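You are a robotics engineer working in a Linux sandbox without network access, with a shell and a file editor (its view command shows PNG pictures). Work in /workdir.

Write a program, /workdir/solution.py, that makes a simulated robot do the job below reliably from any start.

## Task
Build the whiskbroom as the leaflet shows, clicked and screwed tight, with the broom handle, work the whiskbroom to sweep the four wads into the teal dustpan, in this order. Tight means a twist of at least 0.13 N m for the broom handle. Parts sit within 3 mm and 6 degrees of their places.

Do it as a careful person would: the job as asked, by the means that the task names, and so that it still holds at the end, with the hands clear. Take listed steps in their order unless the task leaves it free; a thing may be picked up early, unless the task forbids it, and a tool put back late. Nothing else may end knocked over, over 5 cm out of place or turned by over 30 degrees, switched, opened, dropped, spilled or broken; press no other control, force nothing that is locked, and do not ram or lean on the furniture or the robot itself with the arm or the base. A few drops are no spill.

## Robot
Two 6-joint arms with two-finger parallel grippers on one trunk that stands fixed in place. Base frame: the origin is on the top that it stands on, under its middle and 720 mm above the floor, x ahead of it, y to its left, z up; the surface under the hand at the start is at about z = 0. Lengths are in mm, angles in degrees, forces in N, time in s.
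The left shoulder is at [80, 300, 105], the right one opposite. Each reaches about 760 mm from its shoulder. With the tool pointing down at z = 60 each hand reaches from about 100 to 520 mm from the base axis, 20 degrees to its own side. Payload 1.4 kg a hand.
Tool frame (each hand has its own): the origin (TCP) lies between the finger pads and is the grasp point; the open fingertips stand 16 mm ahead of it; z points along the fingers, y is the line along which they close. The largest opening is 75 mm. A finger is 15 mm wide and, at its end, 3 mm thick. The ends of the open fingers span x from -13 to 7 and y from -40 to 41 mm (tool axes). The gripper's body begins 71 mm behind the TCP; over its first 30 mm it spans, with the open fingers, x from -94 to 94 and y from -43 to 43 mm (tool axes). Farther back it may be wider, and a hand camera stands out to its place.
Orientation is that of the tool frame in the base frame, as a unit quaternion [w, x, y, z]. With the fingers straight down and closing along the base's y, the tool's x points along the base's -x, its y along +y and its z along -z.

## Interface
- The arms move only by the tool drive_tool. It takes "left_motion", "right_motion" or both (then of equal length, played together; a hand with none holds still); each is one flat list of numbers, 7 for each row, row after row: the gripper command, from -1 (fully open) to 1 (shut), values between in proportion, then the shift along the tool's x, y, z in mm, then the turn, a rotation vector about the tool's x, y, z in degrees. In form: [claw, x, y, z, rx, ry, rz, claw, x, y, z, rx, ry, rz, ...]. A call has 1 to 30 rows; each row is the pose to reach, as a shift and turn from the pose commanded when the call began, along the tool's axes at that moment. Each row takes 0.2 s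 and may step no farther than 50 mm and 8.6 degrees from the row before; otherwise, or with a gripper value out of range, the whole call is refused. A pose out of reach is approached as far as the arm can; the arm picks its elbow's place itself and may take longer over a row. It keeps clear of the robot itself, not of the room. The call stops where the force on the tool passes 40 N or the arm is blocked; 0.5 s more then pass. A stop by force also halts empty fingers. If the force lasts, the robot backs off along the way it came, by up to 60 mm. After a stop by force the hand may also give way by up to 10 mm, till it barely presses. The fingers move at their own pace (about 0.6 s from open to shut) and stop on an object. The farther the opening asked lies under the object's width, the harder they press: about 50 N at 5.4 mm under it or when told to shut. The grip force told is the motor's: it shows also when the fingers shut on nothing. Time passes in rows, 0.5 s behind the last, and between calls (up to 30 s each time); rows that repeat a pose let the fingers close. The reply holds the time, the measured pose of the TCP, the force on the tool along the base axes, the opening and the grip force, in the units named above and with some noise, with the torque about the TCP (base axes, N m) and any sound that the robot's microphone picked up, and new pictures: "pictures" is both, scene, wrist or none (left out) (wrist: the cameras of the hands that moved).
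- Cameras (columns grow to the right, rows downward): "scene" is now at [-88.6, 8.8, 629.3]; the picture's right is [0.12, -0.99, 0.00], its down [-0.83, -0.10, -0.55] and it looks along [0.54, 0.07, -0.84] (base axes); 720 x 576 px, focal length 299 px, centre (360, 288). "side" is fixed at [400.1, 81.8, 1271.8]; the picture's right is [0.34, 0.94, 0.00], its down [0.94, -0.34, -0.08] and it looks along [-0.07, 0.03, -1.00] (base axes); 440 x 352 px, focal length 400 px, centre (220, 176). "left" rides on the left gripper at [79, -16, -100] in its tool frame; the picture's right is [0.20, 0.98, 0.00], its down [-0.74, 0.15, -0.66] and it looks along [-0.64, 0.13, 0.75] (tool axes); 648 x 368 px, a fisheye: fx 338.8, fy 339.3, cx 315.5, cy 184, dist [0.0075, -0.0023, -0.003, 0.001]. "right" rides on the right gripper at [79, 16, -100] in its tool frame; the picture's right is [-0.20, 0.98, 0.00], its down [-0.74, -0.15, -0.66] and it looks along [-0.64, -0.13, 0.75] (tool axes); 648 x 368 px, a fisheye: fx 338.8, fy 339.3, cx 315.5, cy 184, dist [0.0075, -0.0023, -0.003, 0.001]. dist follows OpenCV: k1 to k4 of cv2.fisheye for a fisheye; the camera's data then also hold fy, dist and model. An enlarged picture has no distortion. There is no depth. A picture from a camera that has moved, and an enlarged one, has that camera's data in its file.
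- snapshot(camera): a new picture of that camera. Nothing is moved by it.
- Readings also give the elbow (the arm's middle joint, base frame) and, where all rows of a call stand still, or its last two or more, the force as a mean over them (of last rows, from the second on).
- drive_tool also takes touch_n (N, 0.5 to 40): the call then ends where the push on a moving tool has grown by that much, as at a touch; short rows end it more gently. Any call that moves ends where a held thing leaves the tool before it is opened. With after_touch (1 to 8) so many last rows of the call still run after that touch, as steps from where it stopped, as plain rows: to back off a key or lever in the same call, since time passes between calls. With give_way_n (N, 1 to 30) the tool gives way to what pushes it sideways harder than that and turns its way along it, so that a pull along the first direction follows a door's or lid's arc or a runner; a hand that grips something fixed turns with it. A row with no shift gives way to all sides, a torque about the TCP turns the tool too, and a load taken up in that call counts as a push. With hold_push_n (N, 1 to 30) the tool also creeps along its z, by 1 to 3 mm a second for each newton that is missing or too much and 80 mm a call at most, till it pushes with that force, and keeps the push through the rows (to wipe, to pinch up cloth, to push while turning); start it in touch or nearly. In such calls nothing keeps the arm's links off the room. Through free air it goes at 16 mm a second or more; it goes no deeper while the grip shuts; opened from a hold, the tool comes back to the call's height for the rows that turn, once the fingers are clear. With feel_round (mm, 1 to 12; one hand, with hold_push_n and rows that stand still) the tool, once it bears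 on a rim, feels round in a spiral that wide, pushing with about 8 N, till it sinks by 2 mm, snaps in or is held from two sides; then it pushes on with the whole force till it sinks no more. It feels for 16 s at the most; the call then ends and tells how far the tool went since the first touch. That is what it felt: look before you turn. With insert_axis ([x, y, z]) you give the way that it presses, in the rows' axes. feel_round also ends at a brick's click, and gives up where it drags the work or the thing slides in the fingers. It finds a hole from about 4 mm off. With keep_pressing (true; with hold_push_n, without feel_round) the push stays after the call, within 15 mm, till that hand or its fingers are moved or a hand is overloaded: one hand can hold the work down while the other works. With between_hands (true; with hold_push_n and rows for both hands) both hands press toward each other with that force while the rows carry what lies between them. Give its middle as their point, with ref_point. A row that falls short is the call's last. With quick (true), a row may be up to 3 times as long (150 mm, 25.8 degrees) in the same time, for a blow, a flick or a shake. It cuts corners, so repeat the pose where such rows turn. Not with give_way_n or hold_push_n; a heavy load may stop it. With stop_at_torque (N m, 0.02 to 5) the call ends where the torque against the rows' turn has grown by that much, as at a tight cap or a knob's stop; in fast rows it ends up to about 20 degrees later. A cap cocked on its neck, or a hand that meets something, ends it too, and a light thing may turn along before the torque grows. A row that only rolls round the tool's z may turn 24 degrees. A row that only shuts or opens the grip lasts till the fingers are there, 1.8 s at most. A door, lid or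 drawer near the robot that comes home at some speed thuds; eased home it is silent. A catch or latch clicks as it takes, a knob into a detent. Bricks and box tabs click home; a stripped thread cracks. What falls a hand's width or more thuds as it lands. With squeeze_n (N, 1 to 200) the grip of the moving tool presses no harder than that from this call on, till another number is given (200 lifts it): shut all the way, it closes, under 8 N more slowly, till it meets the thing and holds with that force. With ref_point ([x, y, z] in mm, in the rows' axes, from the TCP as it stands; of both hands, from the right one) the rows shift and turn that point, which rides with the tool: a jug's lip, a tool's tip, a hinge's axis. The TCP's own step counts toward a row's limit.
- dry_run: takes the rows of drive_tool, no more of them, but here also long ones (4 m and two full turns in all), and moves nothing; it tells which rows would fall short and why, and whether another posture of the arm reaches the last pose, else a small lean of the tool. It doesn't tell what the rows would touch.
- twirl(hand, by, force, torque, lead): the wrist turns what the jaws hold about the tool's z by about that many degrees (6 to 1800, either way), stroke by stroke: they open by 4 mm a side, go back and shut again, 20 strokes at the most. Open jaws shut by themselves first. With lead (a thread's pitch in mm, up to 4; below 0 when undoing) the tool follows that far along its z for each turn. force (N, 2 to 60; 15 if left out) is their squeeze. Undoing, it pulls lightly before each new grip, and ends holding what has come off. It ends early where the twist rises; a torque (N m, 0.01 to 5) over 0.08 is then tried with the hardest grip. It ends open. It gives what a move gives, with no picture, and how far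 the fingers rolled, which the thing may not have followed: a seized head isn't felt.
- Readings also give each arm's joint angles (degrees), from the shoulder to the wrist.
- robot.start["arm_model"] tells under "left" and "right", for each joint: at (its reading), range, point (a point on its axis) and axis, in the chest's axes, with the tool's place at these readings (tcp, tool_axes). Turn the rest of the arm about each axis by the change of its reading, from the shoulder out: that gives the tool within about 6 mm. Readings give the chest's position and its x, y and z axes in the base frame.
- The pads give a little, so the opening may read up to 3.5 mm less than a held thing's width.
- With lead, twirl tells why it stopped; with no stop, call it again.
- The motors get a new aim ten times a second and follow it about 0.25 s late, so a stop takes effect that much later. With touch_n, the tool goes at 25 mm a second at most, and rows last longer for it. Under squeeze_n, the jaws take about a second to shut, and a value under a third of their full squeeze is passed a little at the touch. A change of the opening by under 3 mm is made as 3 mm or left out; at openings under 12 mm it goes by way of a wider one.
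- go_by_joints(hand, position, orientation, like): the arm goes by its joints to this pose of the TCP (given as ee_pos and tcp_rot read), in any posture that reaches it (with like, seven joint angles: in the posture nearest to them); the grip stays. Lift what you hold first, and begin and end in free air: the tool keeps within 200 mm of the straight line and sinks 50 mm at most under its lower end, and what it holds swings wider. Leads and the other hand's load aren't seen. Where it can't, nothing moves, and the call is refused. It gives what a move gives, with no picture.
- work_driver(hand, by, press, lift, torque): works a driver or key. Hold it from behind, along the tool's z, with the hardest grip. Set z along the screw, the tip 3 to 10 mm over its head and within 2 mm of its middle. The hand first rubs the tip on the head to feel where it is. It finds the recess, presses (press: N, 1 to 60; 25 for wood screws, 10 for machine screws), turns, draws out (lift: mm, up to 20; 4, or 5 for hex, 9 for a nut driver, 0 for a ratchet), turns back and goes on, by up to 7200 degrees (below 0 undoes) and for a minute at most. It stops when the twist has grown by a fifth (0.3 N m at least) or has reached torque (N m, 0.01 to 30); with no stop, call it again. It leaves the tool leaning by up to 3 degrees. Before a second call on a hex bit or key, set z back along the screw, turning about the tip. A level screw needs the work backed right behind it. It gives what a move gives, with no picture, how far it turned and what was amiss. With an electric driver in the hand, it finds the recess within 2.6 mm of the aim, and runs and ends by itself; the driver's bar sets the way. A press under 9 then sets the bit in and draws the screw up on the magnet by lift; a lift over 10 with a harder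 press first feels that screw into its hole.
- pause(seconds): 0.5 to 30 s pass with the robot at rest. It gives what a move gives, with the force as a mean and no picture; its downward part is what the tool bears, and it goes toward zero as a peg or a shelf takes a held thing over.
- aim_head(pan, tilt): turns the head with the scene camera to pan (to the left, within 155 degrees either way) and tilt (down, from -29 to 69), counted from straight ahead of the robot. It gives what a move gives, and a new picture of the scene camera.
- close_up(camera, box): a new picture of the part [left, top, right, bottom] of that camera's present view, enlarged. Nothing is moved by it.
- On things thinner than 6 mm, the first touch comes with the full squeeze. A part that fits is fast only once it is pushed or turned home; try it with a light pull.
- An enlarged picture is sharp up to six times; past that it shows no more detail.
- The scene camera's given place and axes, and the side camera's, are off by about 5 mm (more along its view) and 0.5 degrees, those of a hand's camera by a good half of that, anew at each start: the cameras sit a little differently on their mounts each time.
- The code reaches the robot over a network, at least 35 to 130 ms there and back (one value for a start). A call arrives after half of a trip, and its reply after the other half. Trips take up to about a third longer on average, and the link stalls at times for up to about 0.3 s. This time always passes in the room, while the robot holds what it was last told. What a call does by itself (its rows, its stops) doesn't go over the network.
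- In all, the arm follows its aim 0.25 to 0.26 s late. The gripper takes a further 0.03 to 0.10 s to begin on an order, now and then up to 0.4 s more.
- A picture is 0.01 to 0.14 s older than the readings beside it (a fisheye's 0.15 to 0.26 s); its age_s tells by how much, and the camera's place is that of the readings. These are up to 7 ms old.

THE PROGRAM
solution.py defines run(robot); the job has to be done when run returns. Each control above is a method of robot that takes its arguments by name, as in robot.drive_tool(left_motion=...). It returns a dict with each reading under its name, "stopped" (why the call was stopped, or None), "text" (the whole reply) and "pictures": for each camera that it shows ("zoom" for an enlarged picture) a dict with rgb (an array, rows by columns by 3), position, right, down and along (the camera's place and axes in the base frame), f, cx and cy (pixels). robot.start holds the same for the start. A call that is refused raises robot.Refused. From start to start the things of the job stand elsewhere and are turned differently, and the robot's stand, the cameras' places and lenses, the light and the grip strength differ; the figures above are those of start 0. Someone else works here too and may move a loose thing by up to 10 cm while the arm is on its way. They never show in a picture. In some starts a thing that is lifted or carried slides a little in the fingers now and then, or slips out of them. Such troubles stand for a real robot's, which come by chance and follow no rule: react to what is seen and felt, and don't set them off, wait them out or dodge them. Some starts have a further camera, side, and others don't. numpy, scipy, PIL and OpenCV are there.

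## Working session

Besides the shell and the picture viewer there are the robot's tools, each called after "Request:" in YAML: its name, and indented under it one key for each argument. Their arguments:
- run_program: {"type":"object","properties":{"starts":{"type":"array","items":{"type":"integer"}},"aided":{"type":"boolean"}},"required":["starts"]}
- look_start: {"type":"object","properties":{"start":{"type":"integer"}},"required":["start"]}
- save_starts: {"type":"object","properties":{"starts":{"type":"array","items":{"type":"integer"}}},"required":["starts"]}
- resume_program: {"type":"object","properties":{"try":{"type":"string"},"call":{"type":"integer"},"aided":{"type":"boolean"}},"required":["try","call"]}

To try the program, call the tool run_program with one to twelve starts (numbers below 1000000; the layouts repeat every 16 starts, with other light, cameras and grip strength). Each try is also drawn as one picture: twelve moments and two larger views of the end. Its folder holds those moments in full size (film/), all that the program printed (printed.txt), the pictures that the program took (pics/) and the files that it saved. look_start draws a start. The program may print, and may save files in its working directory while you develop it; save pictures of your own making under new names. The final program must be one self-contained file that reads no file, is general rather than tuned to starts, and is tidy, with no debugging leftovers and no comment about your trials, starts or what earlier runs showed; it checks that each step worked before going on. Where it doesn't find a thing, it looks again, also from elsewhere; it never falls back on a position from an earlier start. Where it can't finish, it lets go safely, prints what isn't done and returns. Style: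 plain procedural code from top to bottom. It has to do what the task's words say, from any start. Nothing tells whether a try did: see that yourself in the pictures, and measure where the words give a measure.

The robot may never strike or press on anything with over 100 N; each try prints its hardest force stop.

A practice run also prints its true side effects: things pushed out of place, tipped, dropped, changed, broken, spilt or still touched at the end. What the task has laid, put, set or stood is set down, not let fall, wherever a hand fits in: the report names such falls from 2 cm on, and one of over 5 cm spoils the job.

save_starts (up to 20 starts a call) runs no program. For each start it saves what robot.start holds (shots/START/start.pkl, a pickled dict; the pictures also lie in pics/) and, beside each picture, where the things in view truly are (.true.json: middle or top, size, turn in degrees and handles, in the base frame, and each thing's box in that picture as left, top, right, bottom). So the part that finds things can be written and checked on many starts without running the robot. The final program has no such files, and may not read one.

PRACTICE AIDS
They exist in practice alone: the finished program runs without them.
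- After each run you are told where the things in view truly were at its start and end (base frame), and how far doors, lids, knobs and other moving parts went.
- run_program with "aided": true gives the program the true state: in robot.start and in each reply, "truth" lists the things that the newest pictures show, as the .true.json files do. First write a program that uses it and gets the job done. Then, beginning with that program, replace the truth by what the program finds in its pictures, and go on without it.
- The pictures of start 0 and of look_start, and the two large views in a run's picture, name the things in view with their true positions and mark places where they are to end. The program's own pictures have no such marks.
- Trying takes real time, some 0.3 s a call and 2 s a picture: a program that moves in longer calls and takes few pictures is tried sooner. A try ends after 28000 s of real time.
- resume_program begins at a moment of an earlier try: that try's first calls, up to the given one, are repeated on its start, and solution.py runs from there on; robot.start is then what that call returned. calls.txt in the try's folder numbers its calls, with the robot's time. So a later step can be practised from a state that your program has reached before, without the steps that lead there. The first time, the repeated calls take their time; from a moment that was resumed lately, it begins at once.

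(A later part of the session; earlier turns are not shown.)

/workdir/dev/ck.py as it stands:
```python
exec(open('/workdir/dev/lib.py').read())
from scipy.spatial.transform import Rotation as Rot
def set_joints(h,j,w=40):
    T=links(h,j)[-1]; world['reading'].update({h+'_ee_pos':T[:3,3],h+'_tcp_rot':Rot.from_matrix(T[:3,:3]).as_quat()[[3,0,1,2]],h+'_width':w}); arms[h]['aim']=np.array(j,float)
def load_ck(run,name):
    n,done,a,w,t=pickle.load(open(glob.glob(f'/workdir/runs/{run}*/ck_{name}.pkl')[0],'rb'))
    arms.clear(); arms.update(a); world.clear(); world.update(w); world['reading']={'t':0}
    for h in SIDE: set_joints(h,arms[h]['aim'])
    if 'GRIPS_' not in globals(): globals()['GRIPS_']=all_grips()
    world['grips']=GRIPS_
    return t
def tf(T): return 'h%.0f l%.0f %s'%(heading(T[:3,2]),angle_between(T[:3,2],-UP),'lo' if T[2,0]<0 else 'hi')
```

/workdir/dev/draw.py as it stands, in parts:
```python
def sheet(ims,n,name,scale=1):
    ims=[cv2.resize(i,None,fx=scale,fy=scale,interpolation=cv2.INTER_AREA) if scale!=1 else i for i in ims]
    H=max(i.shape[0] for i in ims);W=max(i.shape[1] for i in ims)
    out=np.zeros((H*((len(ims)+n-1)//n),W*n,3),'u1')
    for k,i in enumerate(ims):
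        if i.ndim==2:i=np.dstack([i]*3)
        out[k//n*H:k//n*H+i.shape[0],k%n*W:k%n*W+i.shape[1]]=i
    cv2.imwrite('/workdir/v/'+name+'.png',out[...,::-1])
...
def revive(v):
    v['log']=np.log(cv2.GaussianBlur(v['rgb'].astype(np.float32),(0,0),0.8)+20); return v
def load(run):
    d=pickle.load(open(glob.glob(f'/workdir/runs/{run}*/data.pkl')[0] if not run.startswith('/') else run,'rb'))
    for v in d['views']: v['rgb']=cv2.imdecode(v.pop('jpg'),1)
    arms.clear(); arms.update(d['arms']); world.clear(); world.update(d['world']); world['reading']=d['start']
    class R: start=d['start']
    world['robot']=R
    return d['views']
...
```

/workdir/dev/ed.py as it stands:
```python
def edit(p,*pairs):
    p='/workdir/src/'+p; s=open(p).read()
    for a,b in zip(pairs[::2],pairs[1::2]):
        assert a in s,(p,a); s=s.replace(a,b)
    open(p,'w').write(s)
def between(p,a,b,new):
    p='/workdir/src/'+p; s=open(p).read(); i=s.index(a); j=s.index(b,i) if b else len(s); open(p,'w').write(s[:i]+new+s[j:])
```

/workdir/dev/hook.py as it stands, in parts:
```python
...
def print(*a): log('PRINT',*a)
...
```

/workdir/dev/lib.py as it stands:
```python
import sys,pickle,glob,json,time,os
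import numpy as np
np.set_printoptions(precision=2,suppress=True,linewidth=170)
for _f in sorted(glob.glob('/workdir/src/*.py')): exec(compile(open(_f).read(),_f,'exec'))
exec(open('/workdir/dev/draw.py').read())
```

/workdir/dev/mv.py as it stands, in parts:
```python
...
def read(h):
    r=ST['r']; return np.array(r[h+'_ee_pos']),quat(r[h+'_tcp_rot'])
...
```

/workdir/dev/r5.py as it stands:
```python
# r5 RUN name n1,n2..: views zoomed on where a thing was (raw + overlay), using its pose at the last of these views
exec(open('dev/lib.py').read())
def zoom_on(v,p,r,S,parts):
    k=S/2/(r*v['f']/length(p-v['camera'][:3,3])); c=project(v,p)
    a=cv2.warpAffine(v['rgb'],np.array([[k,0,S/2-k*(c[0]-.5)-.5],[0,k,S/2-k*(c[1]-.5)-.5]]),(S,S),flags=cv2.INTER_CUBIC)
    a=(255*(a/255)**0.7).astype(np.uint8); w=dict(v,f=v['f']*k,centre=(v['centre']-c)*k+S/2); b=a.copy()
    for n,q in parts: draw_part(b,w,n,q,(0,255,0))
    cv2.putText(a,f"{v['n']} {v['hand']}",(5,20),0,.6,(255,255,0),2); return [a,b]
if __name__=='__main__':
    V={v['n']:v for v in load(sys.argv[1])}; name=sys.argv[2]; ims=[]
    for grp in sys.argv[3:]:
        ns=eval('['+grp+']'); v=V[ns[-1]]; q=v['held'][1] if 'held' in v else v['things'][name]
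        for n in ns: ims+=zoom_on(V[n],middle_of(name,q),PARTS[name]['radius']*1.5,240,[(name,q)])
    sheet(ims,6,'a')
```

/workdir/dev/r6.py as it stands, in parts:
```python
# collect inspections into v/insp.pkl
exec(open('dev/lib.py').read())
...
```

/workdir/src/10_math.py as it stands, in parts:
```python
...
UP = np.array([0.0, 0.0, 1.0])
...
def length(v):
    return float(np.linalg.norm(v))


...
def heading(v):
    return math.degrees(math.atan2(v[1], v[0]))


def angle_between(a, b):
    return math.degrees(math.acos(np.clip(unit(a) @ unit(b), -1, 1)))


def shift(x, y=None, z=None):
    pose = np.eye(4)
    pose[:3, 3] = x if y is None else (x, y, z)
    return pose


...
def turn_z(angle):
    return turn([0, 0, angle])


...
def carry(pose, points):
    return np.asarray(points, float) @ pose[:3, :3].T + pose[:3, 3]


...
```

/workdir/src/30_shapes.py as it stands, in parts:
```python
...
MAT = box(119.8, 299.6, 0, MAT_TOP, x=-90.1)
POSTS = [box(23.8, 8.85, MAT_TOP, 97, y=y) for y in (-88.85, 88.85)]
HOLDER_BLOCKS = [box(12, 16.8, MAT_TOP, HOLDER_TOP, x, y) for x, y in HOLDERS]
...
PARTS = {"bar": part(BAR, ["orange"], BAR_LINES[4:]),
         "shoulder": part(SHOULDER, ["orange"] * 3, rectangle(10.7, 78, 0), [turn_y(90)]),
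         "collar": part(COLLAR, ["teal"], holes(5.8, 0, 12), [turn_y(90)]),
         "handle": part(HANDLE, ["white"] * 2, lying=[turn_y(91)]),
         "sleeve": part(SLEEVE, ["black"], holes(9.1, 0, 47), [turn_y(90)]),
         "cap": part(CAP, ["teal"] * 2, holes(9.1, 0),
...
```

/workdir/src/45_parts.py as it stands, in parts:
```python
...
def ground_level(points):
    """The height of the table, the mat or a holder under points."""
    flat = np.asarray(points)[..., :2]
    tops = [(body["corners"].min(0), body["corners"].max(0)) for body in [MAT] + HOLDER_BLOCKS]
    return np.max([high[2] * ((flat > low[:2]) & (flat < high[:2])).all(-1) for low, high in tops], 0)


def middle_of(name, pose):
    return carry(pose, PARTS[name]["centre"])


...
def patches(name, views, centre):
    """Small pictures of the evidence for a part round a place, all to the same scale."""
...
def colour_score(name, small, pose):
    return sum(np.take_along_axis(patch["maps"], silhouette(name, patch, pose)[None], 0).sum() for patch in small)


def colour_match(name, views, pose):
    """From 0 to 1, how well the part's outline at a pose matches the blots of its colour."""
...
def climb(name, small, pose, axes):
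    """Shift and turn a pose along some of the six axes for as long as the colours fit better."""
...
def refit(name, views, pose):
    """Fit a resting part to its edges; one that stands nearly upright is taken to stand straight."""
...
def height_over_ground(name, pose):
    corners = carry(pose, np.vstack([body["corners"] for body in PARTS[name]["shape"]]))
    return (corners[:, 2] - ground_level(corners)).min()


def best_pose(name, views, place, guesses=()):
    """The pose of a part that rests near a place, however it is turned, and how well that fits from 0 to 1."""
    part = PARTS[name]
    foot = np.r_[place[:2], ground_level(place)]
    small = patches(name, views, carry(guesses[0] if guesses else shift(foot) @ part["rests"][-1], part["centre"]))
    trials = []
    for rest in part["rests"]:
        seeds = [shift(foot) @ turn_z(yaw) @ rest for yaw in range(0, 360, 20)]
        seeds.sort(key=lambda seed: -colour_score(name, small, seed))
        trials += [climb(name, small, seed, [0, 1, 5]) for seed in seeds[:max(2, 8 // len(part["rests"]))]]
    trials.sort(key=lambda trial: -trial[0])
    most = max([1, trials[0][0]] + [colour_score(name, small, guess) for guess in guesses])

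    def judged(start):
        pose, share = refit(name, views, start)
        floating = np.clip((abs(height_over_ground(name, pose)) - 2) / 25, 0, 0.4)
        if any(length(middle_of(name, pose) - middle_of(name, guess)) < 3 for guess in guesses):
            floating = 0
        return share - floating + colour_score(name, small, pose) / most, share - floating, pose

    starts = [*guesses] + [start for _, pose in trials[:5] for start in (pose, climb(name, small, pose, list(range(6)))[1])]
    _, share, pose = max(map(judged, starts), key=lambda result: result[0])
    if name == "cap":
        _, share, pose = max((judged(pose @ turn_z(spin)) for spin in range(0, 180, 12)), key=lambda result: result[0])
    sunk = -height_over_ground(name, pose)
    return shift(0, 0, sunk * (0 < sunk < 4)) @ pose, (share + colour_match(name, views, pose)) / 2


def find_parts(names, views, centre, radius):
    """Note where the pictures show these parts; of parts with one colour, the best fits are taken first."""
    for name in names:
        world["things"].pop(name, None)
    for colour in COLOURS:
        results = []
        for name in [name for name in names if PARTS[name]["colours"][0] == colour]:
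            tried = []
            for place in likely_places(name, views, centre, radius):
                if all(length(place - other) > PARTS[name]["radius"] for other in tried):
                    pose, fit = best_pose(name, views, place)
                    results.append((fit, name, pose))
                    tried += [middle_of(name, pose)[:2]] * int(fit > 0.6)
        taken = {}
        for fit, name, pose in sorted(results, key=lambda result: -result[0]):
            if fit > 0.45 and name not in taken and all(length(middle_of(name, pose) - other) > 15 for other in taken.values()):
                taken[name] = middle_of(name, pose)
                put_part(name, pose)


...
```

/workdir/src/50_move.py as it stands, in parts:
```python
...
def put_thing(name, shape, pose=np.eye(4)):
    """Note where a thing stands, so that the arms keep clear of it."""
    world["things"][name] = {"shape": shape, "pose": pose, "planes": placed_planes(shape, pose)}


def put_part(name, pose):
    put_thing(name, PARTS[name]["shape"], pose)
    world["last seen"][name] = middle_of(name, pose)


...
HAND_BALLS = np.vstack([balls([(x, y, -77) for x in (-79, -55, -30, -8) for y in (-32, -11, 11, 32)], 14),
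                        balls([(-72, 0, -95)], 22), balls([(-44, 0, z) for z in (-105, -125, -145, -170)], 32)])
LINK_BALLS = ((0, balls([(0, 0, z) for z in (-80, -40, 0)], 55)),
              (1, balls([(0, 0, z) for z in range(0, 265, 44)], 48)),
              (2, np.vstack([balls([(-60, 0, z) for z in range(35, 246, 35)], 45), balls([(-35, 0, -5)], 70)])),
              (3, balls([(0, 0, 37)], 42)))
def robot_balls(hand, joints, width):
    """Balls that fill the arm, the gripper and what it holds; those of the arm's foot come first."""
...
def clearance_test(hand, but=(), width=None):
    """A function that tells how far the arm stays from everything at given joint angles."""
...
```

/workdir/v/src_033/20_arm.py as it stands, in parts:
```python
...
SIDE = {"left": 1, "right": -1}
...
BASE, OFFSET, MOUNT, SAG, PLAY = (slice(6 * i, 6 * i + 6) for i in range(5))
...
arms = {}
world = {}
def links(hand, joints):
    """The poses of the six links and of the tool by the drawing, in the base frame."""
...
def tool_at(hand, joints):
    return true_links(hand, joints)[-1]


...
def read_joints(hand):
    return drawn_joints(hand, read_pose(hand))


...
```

```bash
cd /workdir && cat > dev/r7.py <<'EOF'
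# best_pose regression on v/insp.pkl: r7 name [noguess]
exec(open('dev/lib.py').read())
exec(open('dev/r5.py').read().split("if __name__")[0].split('\n',2)[2])
def prep(o):
    views=[]
    for v in o['views']:
        v=dict(v); v['rgb']=cv2.imdecode(v['jpg'],1); views.append(revive(v)); arms[v['hand']]={'grey':o['grey']}
    world['things']={}; world['last seen']={}; put_thing('mat',[MAT]); put_thing('posts',POSTS); put_thing('holders',HOLDER_BLOCKS)
    for n,p in v['things'].items():
        if n in PARTS and n!=o['name']: put_part(n,p)
    return views,v['things'][o['name']]
if __name__=='__main__':
  ims=[]
  for o in pickle.load(open('v/insp.pkl','rb')):
    if o['name'] in sys.argv:
        views,guess=prep(o); t=time.time(); name=o['name']
        pose,fit=best_pose(name,views,middle_of(name,guess),[] if 'noguess' in sys.argv else [guess])
        print(o['run'],o['n'],name,'was',o['fit'],'now %.2f'%fit,pose[:3,3].round(1),'tilt %.0f yaw %.0f'%(angle_between(pose[:3,2],UP),heading(pose[:3,0])),'%.1fs'%(time.time()-t),flush=True)
        for v in views: ims.append(zoom_on(v,middle_of(name,pose),PARTS[name]['radius']*1.3,200,[(name,pose)])[1])
  sheet(ims,8,'a')
EOF
cat > /tmp/ed2.py <<'EOF'
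exec(open('dev/ed.py').read())
between('45_parts.py','def best_pose','def find_parts','''def best_pose(name, views, place, guesses=()):
    """The pose of a part that rests near a place, however it is turned, and how well that fits from 0 to 1."""
    part = PARTS[name]
    foot = np.r_[place[:2], ground_level(place)]
    small = patches(name, views, carry(guesses[0] if guesses else shift(foot) @ part["rests"][-1], part["centre"]))
    starts = [*guesses]
    for rest in part["rests"]:
        seeds = [shift(foot) @ turn_z(yaw) @ rest for yaw in range(0, 360, 20)]
        seeds.sort(key=lambda seed: -colour_score(name, small, seed))
        trials = sorted((climb(name, small, seed, [0, 1, 5]) for seed in seeds[:4]), key=lambda trial: -trial[0])
        starts += [start for _, pose in trials[:2] for start in (pose, climb(name, small, pose, list(range(6)))[1])]
    most = max([1] + [colour_score(name, small, start) for start in starts])

    def judged(start):
        pose, share = refit(name, views, start)
        floating = np.clip((abs(height_over_ground(name, pose)) - 2) / 25, 0, 0.4)
        if any(length(middle_of(name, pose) - middle_of(name, guess)) < 3 for guess in guesses):
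            floating = 0
        return share - floating + colour_score(name, small, pose) / most, share - floating, pose

    results = sorted(map(judged, starts), key=lambda result: -result[0])
    if name == "cap":
        results += [judged(pose @ turn_z(spin)) for _, _, pose in results[:2] for spin in range(0, 180, 15)]
    _, share, pose = max(results, key=lambda result: result[0])
    sunk = -height_over_ground(name, pose)
    return shift(0, 0, sunk * (0 < sunk < 4)) @ pose, (share + colour_match(name, views, pose)) / 2


''')
EOF
python /tmp/ed2.py; python dev/r7.py cap
```

```text
027_start100 471 cap was 0.83 now 0.85 [ -91.1 -289.9    9.3] tilt 0 yaw -119 6.0s
027_start100 495 cap was 0.74 now 0.82 [-149.1  155.4   44.8] tilt 0 yaw 23 5.9s
033_start122 550 cap was 0.71 now 0.71 [ -75.9 -405.2    1.3] tilt 0 yaw 13 6.2s
033_start122 576 cap was 0.78 now 0.79 [-152.   153.2   44.9] tilt 0 yaw -149 5.9s
036_start131 562 cap was 0.8 now 0.80 [-152.  -318.5   17.4] tilt 125 yaw 129 4.8s
036_start139 588 cap was 0.53 now 0.77 [-101.  -304.3    6.3] tilt 30 yaw -31 4.5s
036_start139 683 cap was 0.6 now 0.78 [-128.2  -41.6   13.7] tilt 0 yaw 29 5.8s
036_start139 708 cap was 0.64 now 0.82 [-132.1  -36.9   13.6] tilt 0 yaw -46 5.5s
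036_start139 736 cap was 0.82 now 0.81 [-126.7  -35.4   14. ] tilt 0 yaw 66 5.9s
```

View /workdir/v/a.png

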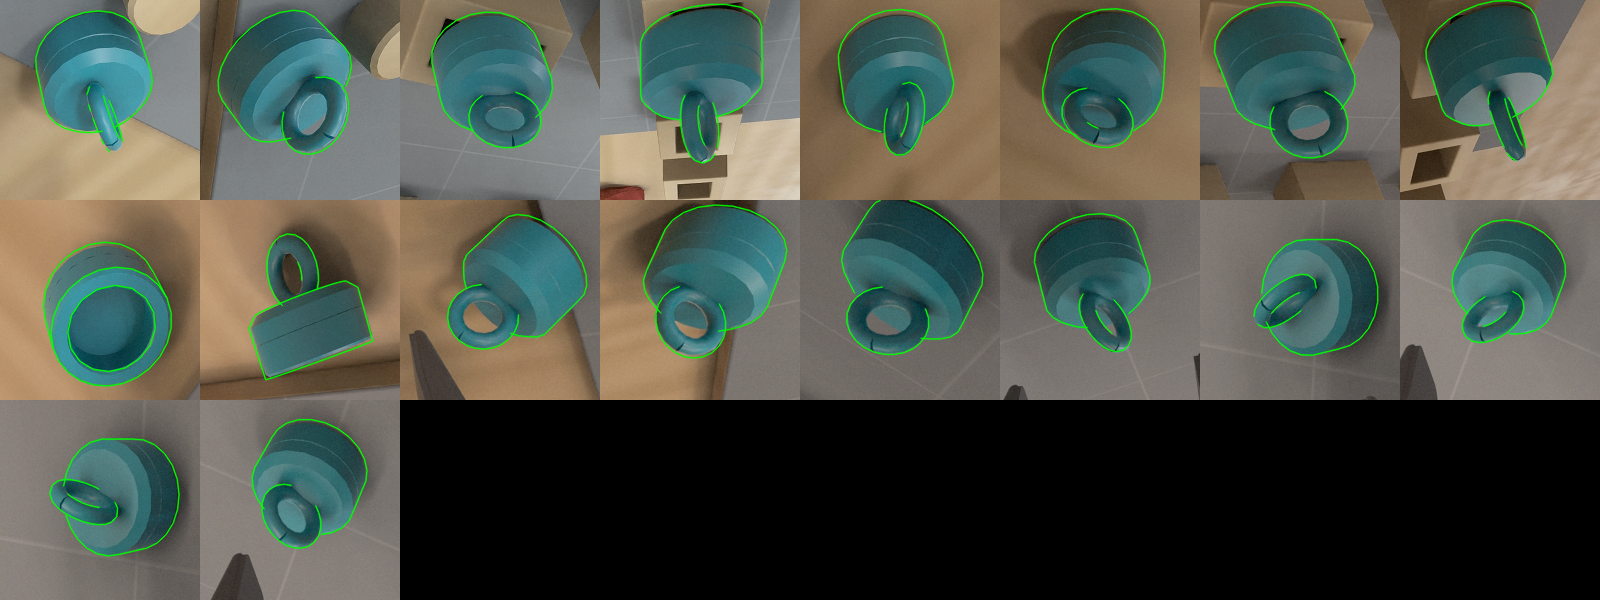

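```bash
cd /workdir && (python dev/r7.py shoulder collar sleeve broom dustpan > /tmp/a.txt; cp v/a.png v/b.png) & cd /workdir; sleep 1; python dev/r7.py cap shoulder collar sleeve broom dustpan noguess > /tmp/b.txt; wait; cat /tmp/a.txt | cut -c5-; echo; cut -c5- /tmp/b.txt | awk '{ if (($5-$7)>0.04 || $7<0.6) print }'
```

```text
start100 245 shoulder was 0.68 now 0.75 [ -14.6 -212.9    9.5] tilt 0 yaw 0 1.3s
start100 282 collar was 0.8 now 0.83 [  34.6 -170.2    7.1] tilt 29 yaw 119 1.0s
start100 433 sleeve was 0.77 now 0.77 [-174.1 -196.9    9.3] tilt 0 yaw 76 1.3s
start105 270 shoulder was 0.63 now 0.71 [ -14.8 -212.8    9.3] tilt 0 yaw 0 1.3s
start106 283 shoulder was 0.64 now 0.69 [-122.  -191.9   27.7] tilt 94 yaw -8 1.2s
start106 323 collar was 0.9 now 0.86 [ -22.4 -380.7    0. ] tilt 0 yaw -9 1.1s
start106 466 sleeve was 0.72 now 0.74 [  30.  -263.1   13.1] tilt 91 yaw -98 1.0s
start106 477 sleeve was 0.79 now 0.78 [  30.2 -263.4   12.6] tilt 90 yaw 91 0.9s
start106 488 sleeve was 0.73 now 0.76 [  30.3 -263.1   13.1] tilt 91 yaw 100 1.0s
start106 499 sleeve was 0.77 now 0.80 [  30.  -263.3   13.2] tilt 91 yaw 91 1.1s
start106 510 sleeve was 0.75 now 0.78 [  30.4 -263.1   12.9] tilt 90 yaw 102 1.0s
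start106 521 sleeve was 0.75 now 0.76 [  77.4 -263.4   12.7] tilt 90 yaw 70 1.0s
start99/ 261 shoulder was 0.65 now 0.77 [ -29.2 -246.6   27.1] tilt 93 yaw -177 1.3s
start122 323 shoulder was 0.75 now 0.74 [-122.1 -191.8   28. ] tilt 94 yaw -7 1.2s
start122 375 collar was 0.91 now 0.83 [ -22.5 -379.7    0. ] tilt 0 yaw 15 1.4s
start122 507 sleeve was 0.75 now 0.75 [  76.8 -263.3   11.5] tilt 89 yaw 148 1.2s
start122 679 broom was 0.22 now 0.71 [-43.2 -10.6  27.7] tilt 91 yaw -128 2.5s
start122 711 broom was 0.77 now 0.80 [-41.9 -11.2  26. ] tilt 91 yaw 69 3.0s
start131 291 shoulder was 0.67 now 0.69 [ -28.2 -249.9   21.3] tilt 91 yaw -157 1.6s
start131 305 shoulder was 0.7 now 0.74 [ -29.  -246.7   26.9] tilt 93 yaw -178 1.3s
start131 364 collar was 0.89 now 0.91 [-141.1 -213.1    9.3] tilt 0 yaw 23 1.2s
start131 508 sleeve was 0.76 now 0.76 [ -61.  -279.8    9.3] tilt 0 yaw -12 1.3s
start131 653 dustpan was 0.66 now 0.64 [114.1 511.9   0.1] tilt 0 yaw 98 1.9s
start131 684 dustpan was 0.66 now 0.67 [113.9 512.    0. ] tilt 0 yaw 98 1.2s
start131 715 dustpan was 0.69 now 0.68 [113.7 512.8   0. ] tilt 0 yaw 98 1.2s
start131 746 dustpan was 0.7 now 0.69 [113.1 512.7   0. ] tilt 0 yaw 98 2.0s
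start137 317 shoulder was 0.71 now 0.69 [ -14.9 -212.9    9.7] tilt 0 yaw -0 1.3s
start137 359 collar was 0.73 now 0.70 [ -72.2 -378.3    0.1] tilt 0 yaw 58 1.1s
start137 525 sleeve was 0.75 now 0.73 [-120.9 -299.     9.4] tilt 0 yaw 169 1.1s
start137 565 sleeve was 0.67 now 0.61 [-140.  -353.3   24.7] tilt 105 yaw -80 0.8s
start137 686 sleeve was 0.42 now 0.43 [  0.1   0.4 227.5] tilt 177 yaw 22 0.5s
start139 275 shoulder was 0.83 now 0.82 [  31.9 -216.5   28.1] tilt 95 yaw -30 1.1s
start139 301 shoulder was 0.67 now 0.67 [-92.5 -59.7  26.5] tilt 93 yaw -30 1.2s
start139 380 collar was 0.92 now 0.92 [-161.1 -252.     9.3] tilt 0 yaw 31 1.1s
start139 531 sleeve was 0.76 now 0.77 [  42.4 -359.3    1.2] tilt 0 yaw 103 1.0s
start141 275 shoulder was 0.77 now 0.76 [  12.9 -241.2   27.7] tilt 94 yaw 10 1.0s
start141 300 shoulder was 0.72 now 0.72 [-126.1   51.5    9.9] tilt 0 yaw -20 1.3s
start141 346 collar was 0.74 now 0.71 [-120.7 -368.3    1.9] tilt 0 yaw 36 1.0s

start106 323 collar was 0.9 now 0.85 [ -22.4 -380.7    0. ] tilt 0 yaw 51 1.1s
start122 375 collar was 0.91 now 0.82 [ -22.4 -379.7    0. ] tilt 0 yaw 68 1.1s
start137 686 sleeve was 0.42 now 0.00 [6.4 0.  9.3] tilt 0 yaw 0 0.2s
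start141 275 shoulder was 0.77 now 0.67 [  13.  -241.1   27. ] tilt 93 yaw 5 1.0s
```

```bash
cd /workdir && python - <<'EOF'
import pickle,numpy as np
for r,a,b in (('137',520,572),('131',281,306)):
    d=pickle.load(open(f'/workdir/runs/036_start{r}/data.pkl','rb'))
    print([(v['n'],v['hand'][0],round(v['f'])) for v in d['views'] if a<v['n']<b and v['f']>400])
EOF
cat > /tmp/t.py <<'EOF'
exec(open('dev/r5.py').read().split("if __name__")[0])
ims=[]
V={v['n']:v for v in load('036_start137')}
for n in (529,541,542,551,560,564,570):
    if n in V:
        v=V[n]; q=v['held'][1] if 'held' in v else v['things'].get('sleeve')
        if q is not None: ims+=zoom_on(v,middle_of('sleeve',q),45 if n<555 else 70,230,[('sleeve',q)])
V={v['n']:v for v in load('036_start131')}
for n in (285,290,295):
    if n in V: q=V[295]['things']['shoulder']; ims+=zoom_on(V[n],middle_of('shoulder',q),110,230,[('shoulder',q)])
sheet(ims,7-1,'a')
EOF
python /tmp/t.py
```

```text
[(524, 'r', 909), (529, 'r', 1052), (538, 'l', 2031), (541, 'r', 1333), (542, 'l', 2037), (551, 'r', 1140), (560, 'r', 1026), (564, 'r', 997), (570, 'r', 1185)]
[(285, 'r', 580), (290, 'r', 622), (300, 'r', 560), (304, 'r', 641)]
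```

View /workdir/v/a.png

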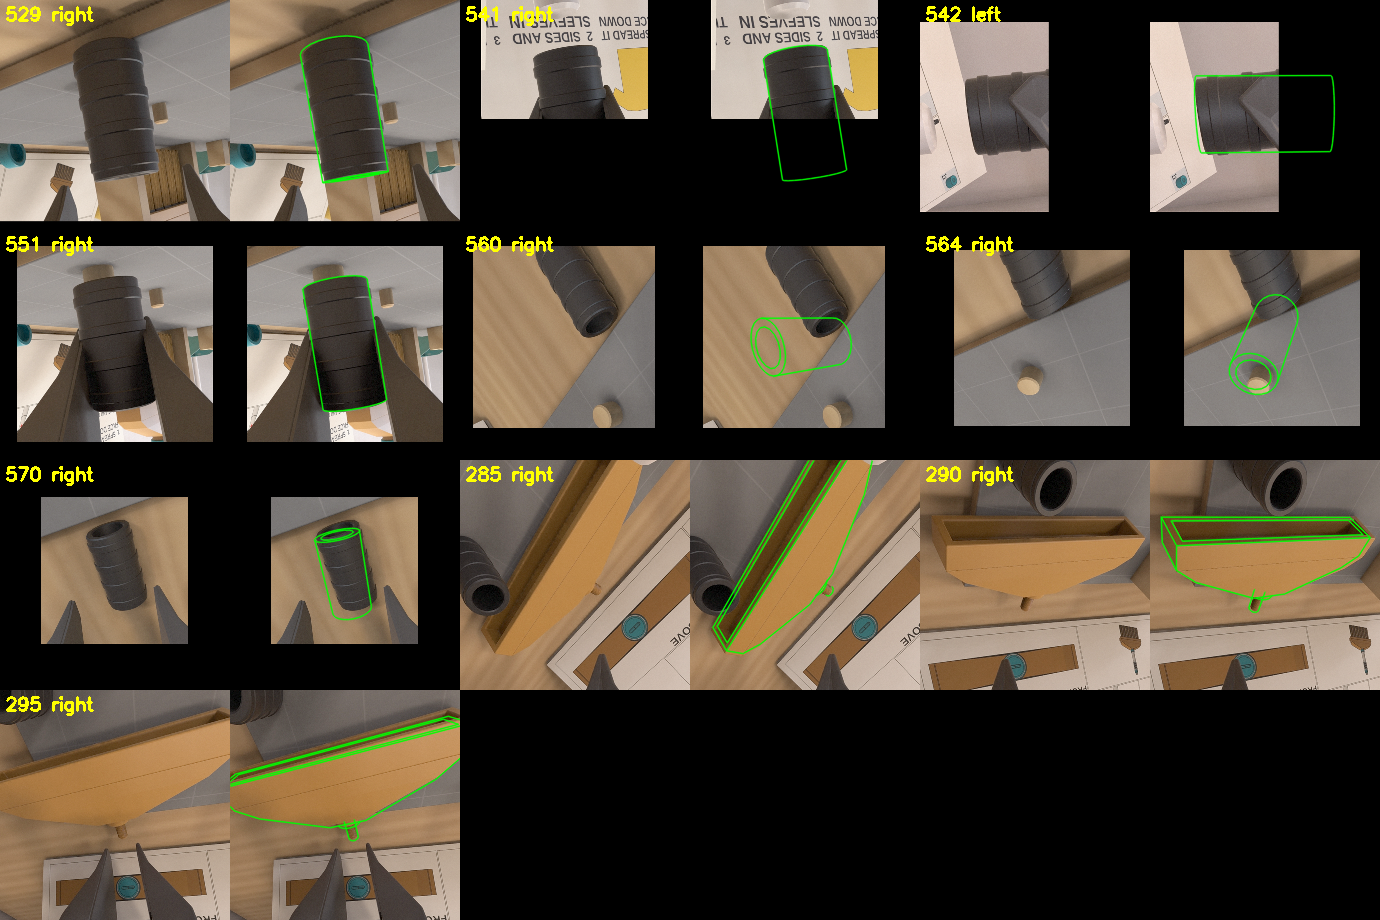

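```bash
cd /workdir && cat > /tmp/t.py <<'EOF'
exec(open('dev/ck.py').read())
load_ck('036_start128','tuft2'); d=pickle.load(open('runs/036_start128/data.pkl','rb')); arms.update(d['arms'])
Fs={f[1]:f for f in d['forces']}
set_joints('left',Fs[150][4],0); 
for n,k in ((168,4),(171,4),(172,4),(172,2)):
    j=Fs[n][k]; set_joints('right',j,0)
    A,B=robot_balls('left',read_joints('left'),0),robot_balls('right',j,0); D=cdist(A[:,:3],B[:,:3])-A[:,3:]-B[:,3]
    i,k_=np.unravel_index(D.argmin(),D.shape); print(n,k,j.round(),'gap',D.min().round(),i,A[i].round(),k_,B[k_].round(),'clear',clearance_test('right',['tuft 3'])(j).round(1),tool_at('right',j)[:3,3].round())
    # nominal
    cam=lambda h,j:carry(links(h,j)[-1]@arms[h]['mount'],(0,0,-10))
    print('   cam-cam',length(cam('left',Fs[150][4])-cam('right',j)).round(1) if 0 else round(length(cam('left',Fs[150][4])-cam('right',j))), 'left base',arms['left']['calibration'][:6],'right base',arms['right']['calibration'][:6])
    own=B; print('   cam-forearm',(cdist(own[25:26,:3],own[10:25,:3])-own[25,3]-own[10:25,3]).min().round(), len(own))
print(sum(len(g) for _,g in LINK_BALLS))
print(arms['left']['calibration'][OFFSET],arms['right']['calibration'][OFFSET])
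A,B=[np.c_[carry(links(h,j)[6],HAND_BALLS[:,:3]),HAND_BALLS[:,3]] for h,j in (('left',Fs[150][4]),('right',Fs[172][2]))]
for h in SIDE: arms[h]['calibration'][:]=0
for k in (4,2):
  A,B=robot_balls('left',Fs[150][4],0),robot_balls('right',Fs[172][k],0); D=cdist(A[:,:3],B[:,:3])-A[:,3:]-B[:,3]; print('nominal gap',D.min(),np.unravel_index(D.argmin(),D.shape))
EOF
python /tmp/t.py; cat dev/e13.py | head -30
```

```text
168 4 [ 26.   9. 105.  26.  42. -45.] gap 35.0 186 [ -69. -100.  168.    0.] 39 [ -32. -129.  181.   14.] clear -11.3 [  0. -69. 133.]
   cam-cam 246 left base [-390.08  -52.87   -3.21    0.12   -1.23    1.67] right base [-380.06  -53.86   -5.8    -0.24   -0.64    1.73]
   cam-forearm -7.0 441
171 4 [ 26.   8. 102.  30.  42. -45.] gap 38.0 166 [ -77. -106.  180.    0.] 39 [ -34. -128.  199.   14.] clear -9.7 [ -1. -68. 151.]
   cam-cam 244 left base [-390.08  -52.87   -3.21    0.12   -1.23    1.67] right base [-380.06  -53.86   -5.8    -0.24   -0.64    1.73]
   cam-forearm -7.0 441
172 4 [ 38.  29.  61.  71.  72. -47.] gap 56.0 166 [ -77. -106.  180.    0.] 39 [-30. -83. 225.  14.] clear 7.8 [  2. -60. 151.]
   cam-cam 244 left base [-390.08  -52.87   -3.21    0.12   -1.23    1.67] right base [-380.06  -53.86   -5.8    -0.24   -0.64    1.73]
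   cam-forearm -7.0 441
172 2 [ 40.  32.  55.  78.  76. -48.] gap 53.0 18 [-238. -114.  272.   42.] 17 [-198. -248.  359.   70.] clear 8.7 [ -0. -64. 152.]
   cam-cam 246 left base [-390.08  -52.87   -3.21    0.12   -1.23    1.67] right base [-380.06  -53.86   -5.8    -0.24   -0.64    1.73]
   cam-forearm -7.0 441
19
[ 0.    0.4   0.19  0.3  -0.36 -1.01] [ 0.    0.14 -0.24  2.85 -0.11  0.68]
nominal gap 53.161302050264766 (np.int64(165), np.int64(39))
nominal gap 52.492186488328855 (np.int64(18), np.int64(17))
def experiment(robot):
    begin(robot)
    back=inverse(read_pose('left')); r=np.random.default_rng(0); out=[]
    arms['left']['calibration'][SAG]=0
    while len(out)<900:
        j=r.uniform((-40,-88,80,0,40,-118),(50,20,174,87,140,118))
        if len(out)%2: j[4]=r.normal(90,12); j[5]=r.normal(0,20)
        own=robot_balls('left',j,40); a,b=own[19:],own[:10]
        g=(cdist(a[:,:3],b[:,:3])-a[:,3:]-b[:,3]).min()
        if not -45<g<12 or (a[:,2]-a[:,3]).min()<5: continue
        T=links('left',j)[-1]; s=back@T
        try: reply=robot.dry_run(left_motion=[0.0,*map(float,s[:3,3]),*map(float,turn_vector(s))])
        except robot.Refused as e: log(e); continue
        out.append((j,g,reply['text']))
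    pickle.dump(out,open('self.pkl','wb'))
```

```bash
cd /workdir; wc -l src/*.py; ls; cat mk; cat dev/ed.py
```

```text
   122 src/10_math.py
   195 src/20_arm.py
   173 src/30_shapes.py
   267 src/40_see.py
   289 src/45_parts.py
   338 src/50_move.py
   174 src/55_grip.py
   102 src/60_start.py
   459 src/70_fetch.py
   243 src/80_sweep.py
    92 src/90_run.py
  2454 total
dev
lg
mk
pics
runs
shots
solution.py
src
start0
v
#!/usr/bin/env python3
import sys,glob,base64,zlib,pickle
src=''.join(open(f).read() for f in sorted(glob.glob('/workdir/src/*.py')))
res=''
if len(sys.argv)>2:
    raw=open(glob.glob(f'/workdir/runs/{sys.argv[2]}*/ck_{sys.argv[3]}.pkl')[0],'rb').read(); res=base64.b64encode(zlib.compress(raw)).decode(); print('resume at call',pickle.loads(raw)[0])
src+=open('/workdir/dev/hook.py').read()+open(f'/workdir/dev/{sys.argv[1]}.py').read()+f'\nRESUME={res!r}\n'
open('/workdir/solution.py','w').write(src)
exec(src.replace("open('log.txt','w',buffering=1)",'None'))
def edit(p,*pairs):
    p='/workdir/src/'+p; s=open(p).read()
    for a,b in zip(pairs[::2],pairs[1::2]):
        assert a in s,(p,a); s=s.replace(a,b)
    open(p,'w').write(s)
def between(p,a,b,new):
    p='/workdir/src/'+p; s=open(p).read(); i=s.index(a); j=s.index(b,i) if b else len(s); open(p,'w').write(s[:i]+new+s[j:])
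```

```bash
cd /workdir; cat src/00*.py src/10_math.py src/20_arm.py 2>/dev/null
```

```text
"""Build the whiskbroom in its jig and sweep the wads into the dustpan.

Lengths are in mm and angles in degrees. A pose is a 4 x 4 matrix. All places are
kept in the kit's frame: its origin is on the table under the middle of the jig,
x points away from the robot, y along the bristle bar to the left, and z up.
Each arm learns where it truly is in that frame from its own camera's pictures.
"""
import math

import cv2
import numpy as np
from scipy.ndimage import minimum_filter1d
from scipy.optimize import least_squares
from scipy.spatial import ConvexHull
from scipy.spatial.distance import cdist


class Trouble(Exception):
    """A step could not be done; the message says which."""


# ---------------------------------------------------------------- poses

UP = np.array([0.0, 0.0, 1.0])


def unit(v):
    v = np.asarray(v, float)
    return v / np.maximum(np.linalg.norm(v, axis=-1, keepdims=True), 1e-12)


def length(v):
    return float(np.linalg.norm(v))


def wrap(angle, period=360.0):
    return (angle + period / 2) % period - period / 2


def heading(v):
    return math.degrees(math.atan2(v[1], v[0]))


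def angle_between(a, b):
    return math.degrees(math.acos(np.clip(unit(a) @ unit(b), -1, 1)))


def shift(x, y=None, z=None):
    pose = np.eye(4)
    pose[:3, 3] = x if y is None else (x, y, z)
    return pose


def turn(vector):
    pose = np.eye(4)
    pose[:3, :3] = cv2.Rodrigues(np.radians(np.asarray(vector, float)))[0]
    return pose


def turn_x(angle):
    return turn([angle, 0, 0])


def turn_y(angle):
    return turn([0, angle, 0])


def turn_z(angle):
    return turn([0, 0, angle])


def turn_vector(pose):
    """The rotation vector of a pose."""
    r = pose[:3, :3]
    v = np.array([r[2, 1] - r[1, 2], r[0, 2] - r[2, 0], r[1, 0] - r[0, 1]]) / 2
    sine, cosine = length(v), (np.trace(r) - 1) / 2
    if cosine < -0.99:
        return np.degrees(cv2.Rodrigues(np.ascontiguousarray(r))[0].ravel())
    return unit(v) * math.degrees(math.atan2(sine, cosine))


def inverse(pose):
    back = np.eye(4)
    back[:3, :3] = pose[:3, :3].T
    back[:3, 3] = -pose[:3, :3].T @ pose[:3, 3]
    return back


def carry(pose, points):
    return np.asarray(points, float) @ pose[:3, :3].T + pose[:3, 3]


def nudged(pose, change):
    """The pose shifted and turned about its own origin, along the outer axes."""
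    new = pose.copy()
    new[:3, :3] = turn(change[3:6])[:3, :3] @ pose[:3, :3]
    new[:3, 3] += change[:3]
    return new


def change_between(a, b):
    """The change that nudges pose a to pose b."""
    return np.r_[b[:3, 3] - a[:3, 3], turn_vector(b[:3, :3] @ a[:3, :3].T)]


def frame(origin, z, x):
    """The pose with this origin and z axis whose x axis is nearest to x."""
    pose = shift(origin)
    pose[:3, 2] = unit(z)
    pose[:3, 1] = unit(np.cross(z, x))
    pose[:3, 0] = np.cross(pose[:3, 1], pose[:3, 2])
    return pose


def leaning(point, toward, lean):
    """A tool pose with level jaws that leans from straight down toward a heading.

    With a lean above zero the camera is on the lower side.
    """
    return shift(point) @ turn_z(toward) @ turn_y(180 - lean)


# ---------------------------------------------------------------- arm model

SIDE = {"left": 1, "right": -1}
OTHER = {"left": "right", "right": "left"}
JOINT_RANGE = np.array([[-148, 173], [-88, 118], [24, 175], [-88, 88], [2, 178], [-118, 118.0]])
WRIST_TO_TOOL = np.array([44, 0, 166.2])
LINK_MASS = (0, 1.47, 0.98, 0.47, 0.4, 0.7)
WEIGHTS = {"broom": (1.5, (0, 0, 115)), "dustpan": (1.0, (30, 0, 15))}
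JOINT_LEVER = np.array([8, 8, 7, 5, 4, 2.5])
FRICTION_LAG = np.array([0.2, 0.3, 0.35, 0.55, 0.55, 0.65])
STIFFNESS = np.radians([360, 360, 360, 14.5, 11, 10])
PARKED = {"left": np.array([-35, 0, 75, 60, 90, 0.0]), "right": np.array([-10, 0, 75, 60, 90, 0.0])}

# An arm's calibration: base pose, joint offsets, camera mount, sag per N m, play.
BASE, OFFSET, MOUNT, SAG, PLAY = (slice(6 * i, 6 * i + 6) for i in range(5))
CALIBRATION_GUESS = np.r_[[0] * 18, 0, 0.04, 0.03, 0.27, 0.65, 0, -0.1, -0.05, -0.02, -0.03, -0.03, -0.1]
CALIBRATION_DOUBT = np.r_[45, 40, 6, 0.7, 1, 5, 0.01, 0.7, 1, 4, 3, 4, 4, 2.5, 4, 0.25, 0.25, 0.25,
                          0.001, 0.02, 0.04, 0.1, 0.2, 0.001, [0.04] * 6]

arms = {}
world = {}


def links(hand, joints):
    """The poses of the six links and of the tool by the drawing, in the base frame."""
    s = SIDE[hand]
    steps = (shift(60, 300 * s, 104.9) @ turn_z(-s * joints[0]),
             shift(20, 0, 0) @ turn_y(joints[1]),
             shift(0, 0, 264) @ turn_y(joints[2]),
             shift(-60, 0, 245) @ turn_y(joints[3]),
             shift(0, 0, 74) @ turn_x(-s * (joints[4] - 90)),
             turn_z(-s * joints[5]),
             shift(WRIST_TO_TOOL))
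    poses = [steps[0]]
    for step in steps[1:]:
        poses.append(poses[-1] @ step)
    return poses


def drawn_joints(hand, pose):
    """The joint angles for a tool pose, or an array of poses, in the base frame."""
    s = SIDE[hand]
    r = pose[..., :3, :3]
    x, y, z = np.moveaxis(pose[..., :3, 3] - r @ WRIST_TO_TOOL - (60, 300 * s, 104.9), -1, 0)
    swing = np.arctan2(y, x)
    aside = [np.cos(swing) * r[..., 1, i] - np.sin(swing) * r[..., 0, i] for i in range(3)]
    pitch = np.arctan2(np.cos(swing) * r[..., 0, 2] + np.sin(swing) * r[..., 1, 2], r[..., 2, 2]) % (2 * np.pi)
    out, high = np.hypot(x, y) - 20 - 74 * np.sin(pitch), z - 74 * np.cos(pitch)
    forearm = math.hypot(60, 245)
    bend = np.arccos(np.clip((out ** 2 + high ** 2 - 264 ** 2 - forearm ** 2) / (2 * 264 * forearm), -1, 1))
    shoulder = np.arctan2(out, high) - np.arctan2(forearm * np.sin(bend), 264 + forearm * np.cos(bend))
    elbow = bend + math.atan2(60, 245)
    return np.degrees(np.stack([-s * swing, shoulder, elbow, pitch - shoulder - elbow,
                                np.pi / 2 + s * np.arcsin(np.clip(aside[2], -1, 1)),
                                -s * np.arctan2(aside[0], aside[1])], -1))


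def joint_axes(hand, poses):
    s = SIDE[hand]
    return np.array([-s * poses[0][:3, 2], poses[1][:3, 1], poses[2][:3, 1], poses[3][:3, 1],
                     -s * poses[4][:3, 0], -s * poses[5][:3, 2]])


def load_torques(hand, poses):
    """The torque that the weight of the held thing puts on each joint, in N m."""
    name, in_tool = arms[hand].get("held", ("", None))
    if name not in WEIGHTS:
        return np.zeros(6)
    weight, centre = WEIGHTS[name]
    levers = carry(poses[6] @ in_tool, centre) - np.array([pose[:3, 3] for pose in poses[:6]])
    return (joint_axes(hand, poses) * np.cross(levers, -weight * UP)).sum(1) / 1000


def weight_torques(hand, joints):
    """The torque of the weight of the arm and its load on each joint, in N m."""
    poses = links(hand, joints)
    at = np.array([pose[:3, 3] for pose in poses[:6]])
    centres = np.array([at[0], (at[1] + at[2]) / 2, (at[2] + at[3]) / 2, 0.3 * at[3] + 0.7 * at[4],
                        carry(poses[5], [0, 0, 10]), carry(poses[5], [5, 0, 90])])
    levers = np.array([LINK_MASS[i:] @ (centres[i:] - at[i]) for i in range(6)])
    return (joint_axes(hand, poses) * np.cross(levers, -9.81 * UP)).sum(1) / 1000 + load_torques(hand, poses)


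def base_pose(calibration):
    return nudged(np.eye(4), calibration[BASE])


def true_links(hand, joints):
    """Where the links and the tool truly are when the joints read like this."""
    c = arms[hand]["calibration"]
    base = base_pose(c)
    return [base @ pose for pose in links(hand, joints + c[OFFSET] + c[SAG] * weight_torques(hand, joints))]


def lead_for(hand, joints, point, force, torque=(0, 0, 0)):
    """How far each joint's aim must lead for the tool to bear with a force at a point and with a torque."""
    poses = true_links(hand, joints)
    levers = (point - np.array([pose[:3, 3] for pose in poses[:6]])) / 1000
    torques = (joint_axes(hand, poses) * (np.cross(levers, force) + torque)).sum(1)
    return torques * (1 / STIFFNESS + arms[hand]["calibration"][SAG])


def tool_at(hand, joints):
    return true_links(hand, joints)[-1]


def rough_joints(hand, poses):
    """The joint readings for tool poses if the arm did not sag."""
    c = arms[hand]["calibration"]
    return drawn_joints(hand, inverse(base_pose(c)) @ poses) - c[OFFSET]


def joints_for(hand, pose, spare=1.5):
    """The joint readings that truly bring the tool to a pose, or None if it is out of reach."""
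    joints = rough_joints(hand, pose)
    if joint_room(joints) < spare - 1:
        return None
    joints = joints - arms[hand]["calibration"][SAG] * weight_torques(hand, joints)
    return joints if joint_room(joints) >= spare else None


def joint_room(joints):
    """How far the nearest joint is from its end stop; a nearly stretched elbow counts as one."""
    return np.minimum(joints - JOINT_RANGE[:, 0], JOINT_RANGE[:, 1] - joints).min(-1)


def read_pose(hand):
    """The tool's pose in the base frame as the motors tell it."""
    reading = world["reading"]
    w, *v = unit(reading[hand + "_tcp_rot"])
    return shift(reading[hand + "_ee_pos"]) @ turn(unit(v) * 2 * math.degrees(math.atan2(length(v), w)))


def read_joints(hand):
    return drawn_joints(hand, read_pose(hand))


def arm_state(hand):
    """The joint readings, the weight on each joint and the side from which each is pulled."""
    joints = read_joints(hand)
    return joints, weight_torques(hand, joints), arms[hand]["pull"]


def note_aim(hand, aim):
    """Keep track of how a new aim takes up first the friction and then the play of each joint."""
    arm = arms[hand]
    ahead = arm["lag"] + aim - arm["aim"]
    arm["aim"], arm["lag"] = aim, np.clip(ahead, -FRICTION_LAG, FRICTION_LAG)
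    arm["pull"] = np.clip(arm["pull"] + (ahead - arm["lag"]) / 0.1, -1, 1)


def tool_in_state(hand, state, c):
    joints, torques, pull = state
    return base_pose(c) @ links(hand, joints + c[OFFSET] + c[SAG] * torques + c[PLAY] * pull)[-1]


def camera_mount(hand, c):
    return nudged(arms[hand]["mount"], c[MOUNT])


def tool_now(hand):
    return tool_in_state(hand, arm_state(hand), arms[hand]["calibration"])


def opening(hand):
    return world["reading"][hand + "_width"]


def recalibrate(hand):
    """Fit the arm's calibration to all camera poses that were measured on the kit."""
    arm = arms[hand]

    def misfit(c):
        mount = camera_mount(hand, c)
        rows = [(c - CALIBRATION_GUESS) / CALIBRATION_DOUBT]
        for state, camera, weight in arm["fixes"]:
            row = weight @ change_between(camera, tool_in_state(hand, state, c) @ mount)
            rows.append(row / (1 + row @ row / 20) ** 0.25)
        if "mount seen" in arm:
            rows.append(arm["mount seen"][1] @ change_between(arm["mount seen"][0], mount))
        return np.concatenate(rows)

    fit = least_squares(misfit, arm["calibration"], x_scale=np.minimum(CALIBRATION_DOUBT, 3), max_nfev=8)
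    arm["calibration"], arm["doubt"] = fit.x, np.linalg.inv(fit.jac.T @ fit.jac)


def expected_camera(hand, state):
    """Where the calibration puts the hand's camera, and the covariance of that pose."""
    c = arms[hand]["calibration"]
    cameras = [tool_in_state(hand, state, c + d) @ camera_mount(hand, c + d)
               for d in np.vstack([np.zeros(len(c)), 0.001 * np.eye(len(c))])]
    slopes = np.array([change_between(cameras[0], camera) for camera in cameras[1:]]).T / 0.001
    return cameras[0], slopes @ arms[hand]["doubt"] @ slopes.T
```

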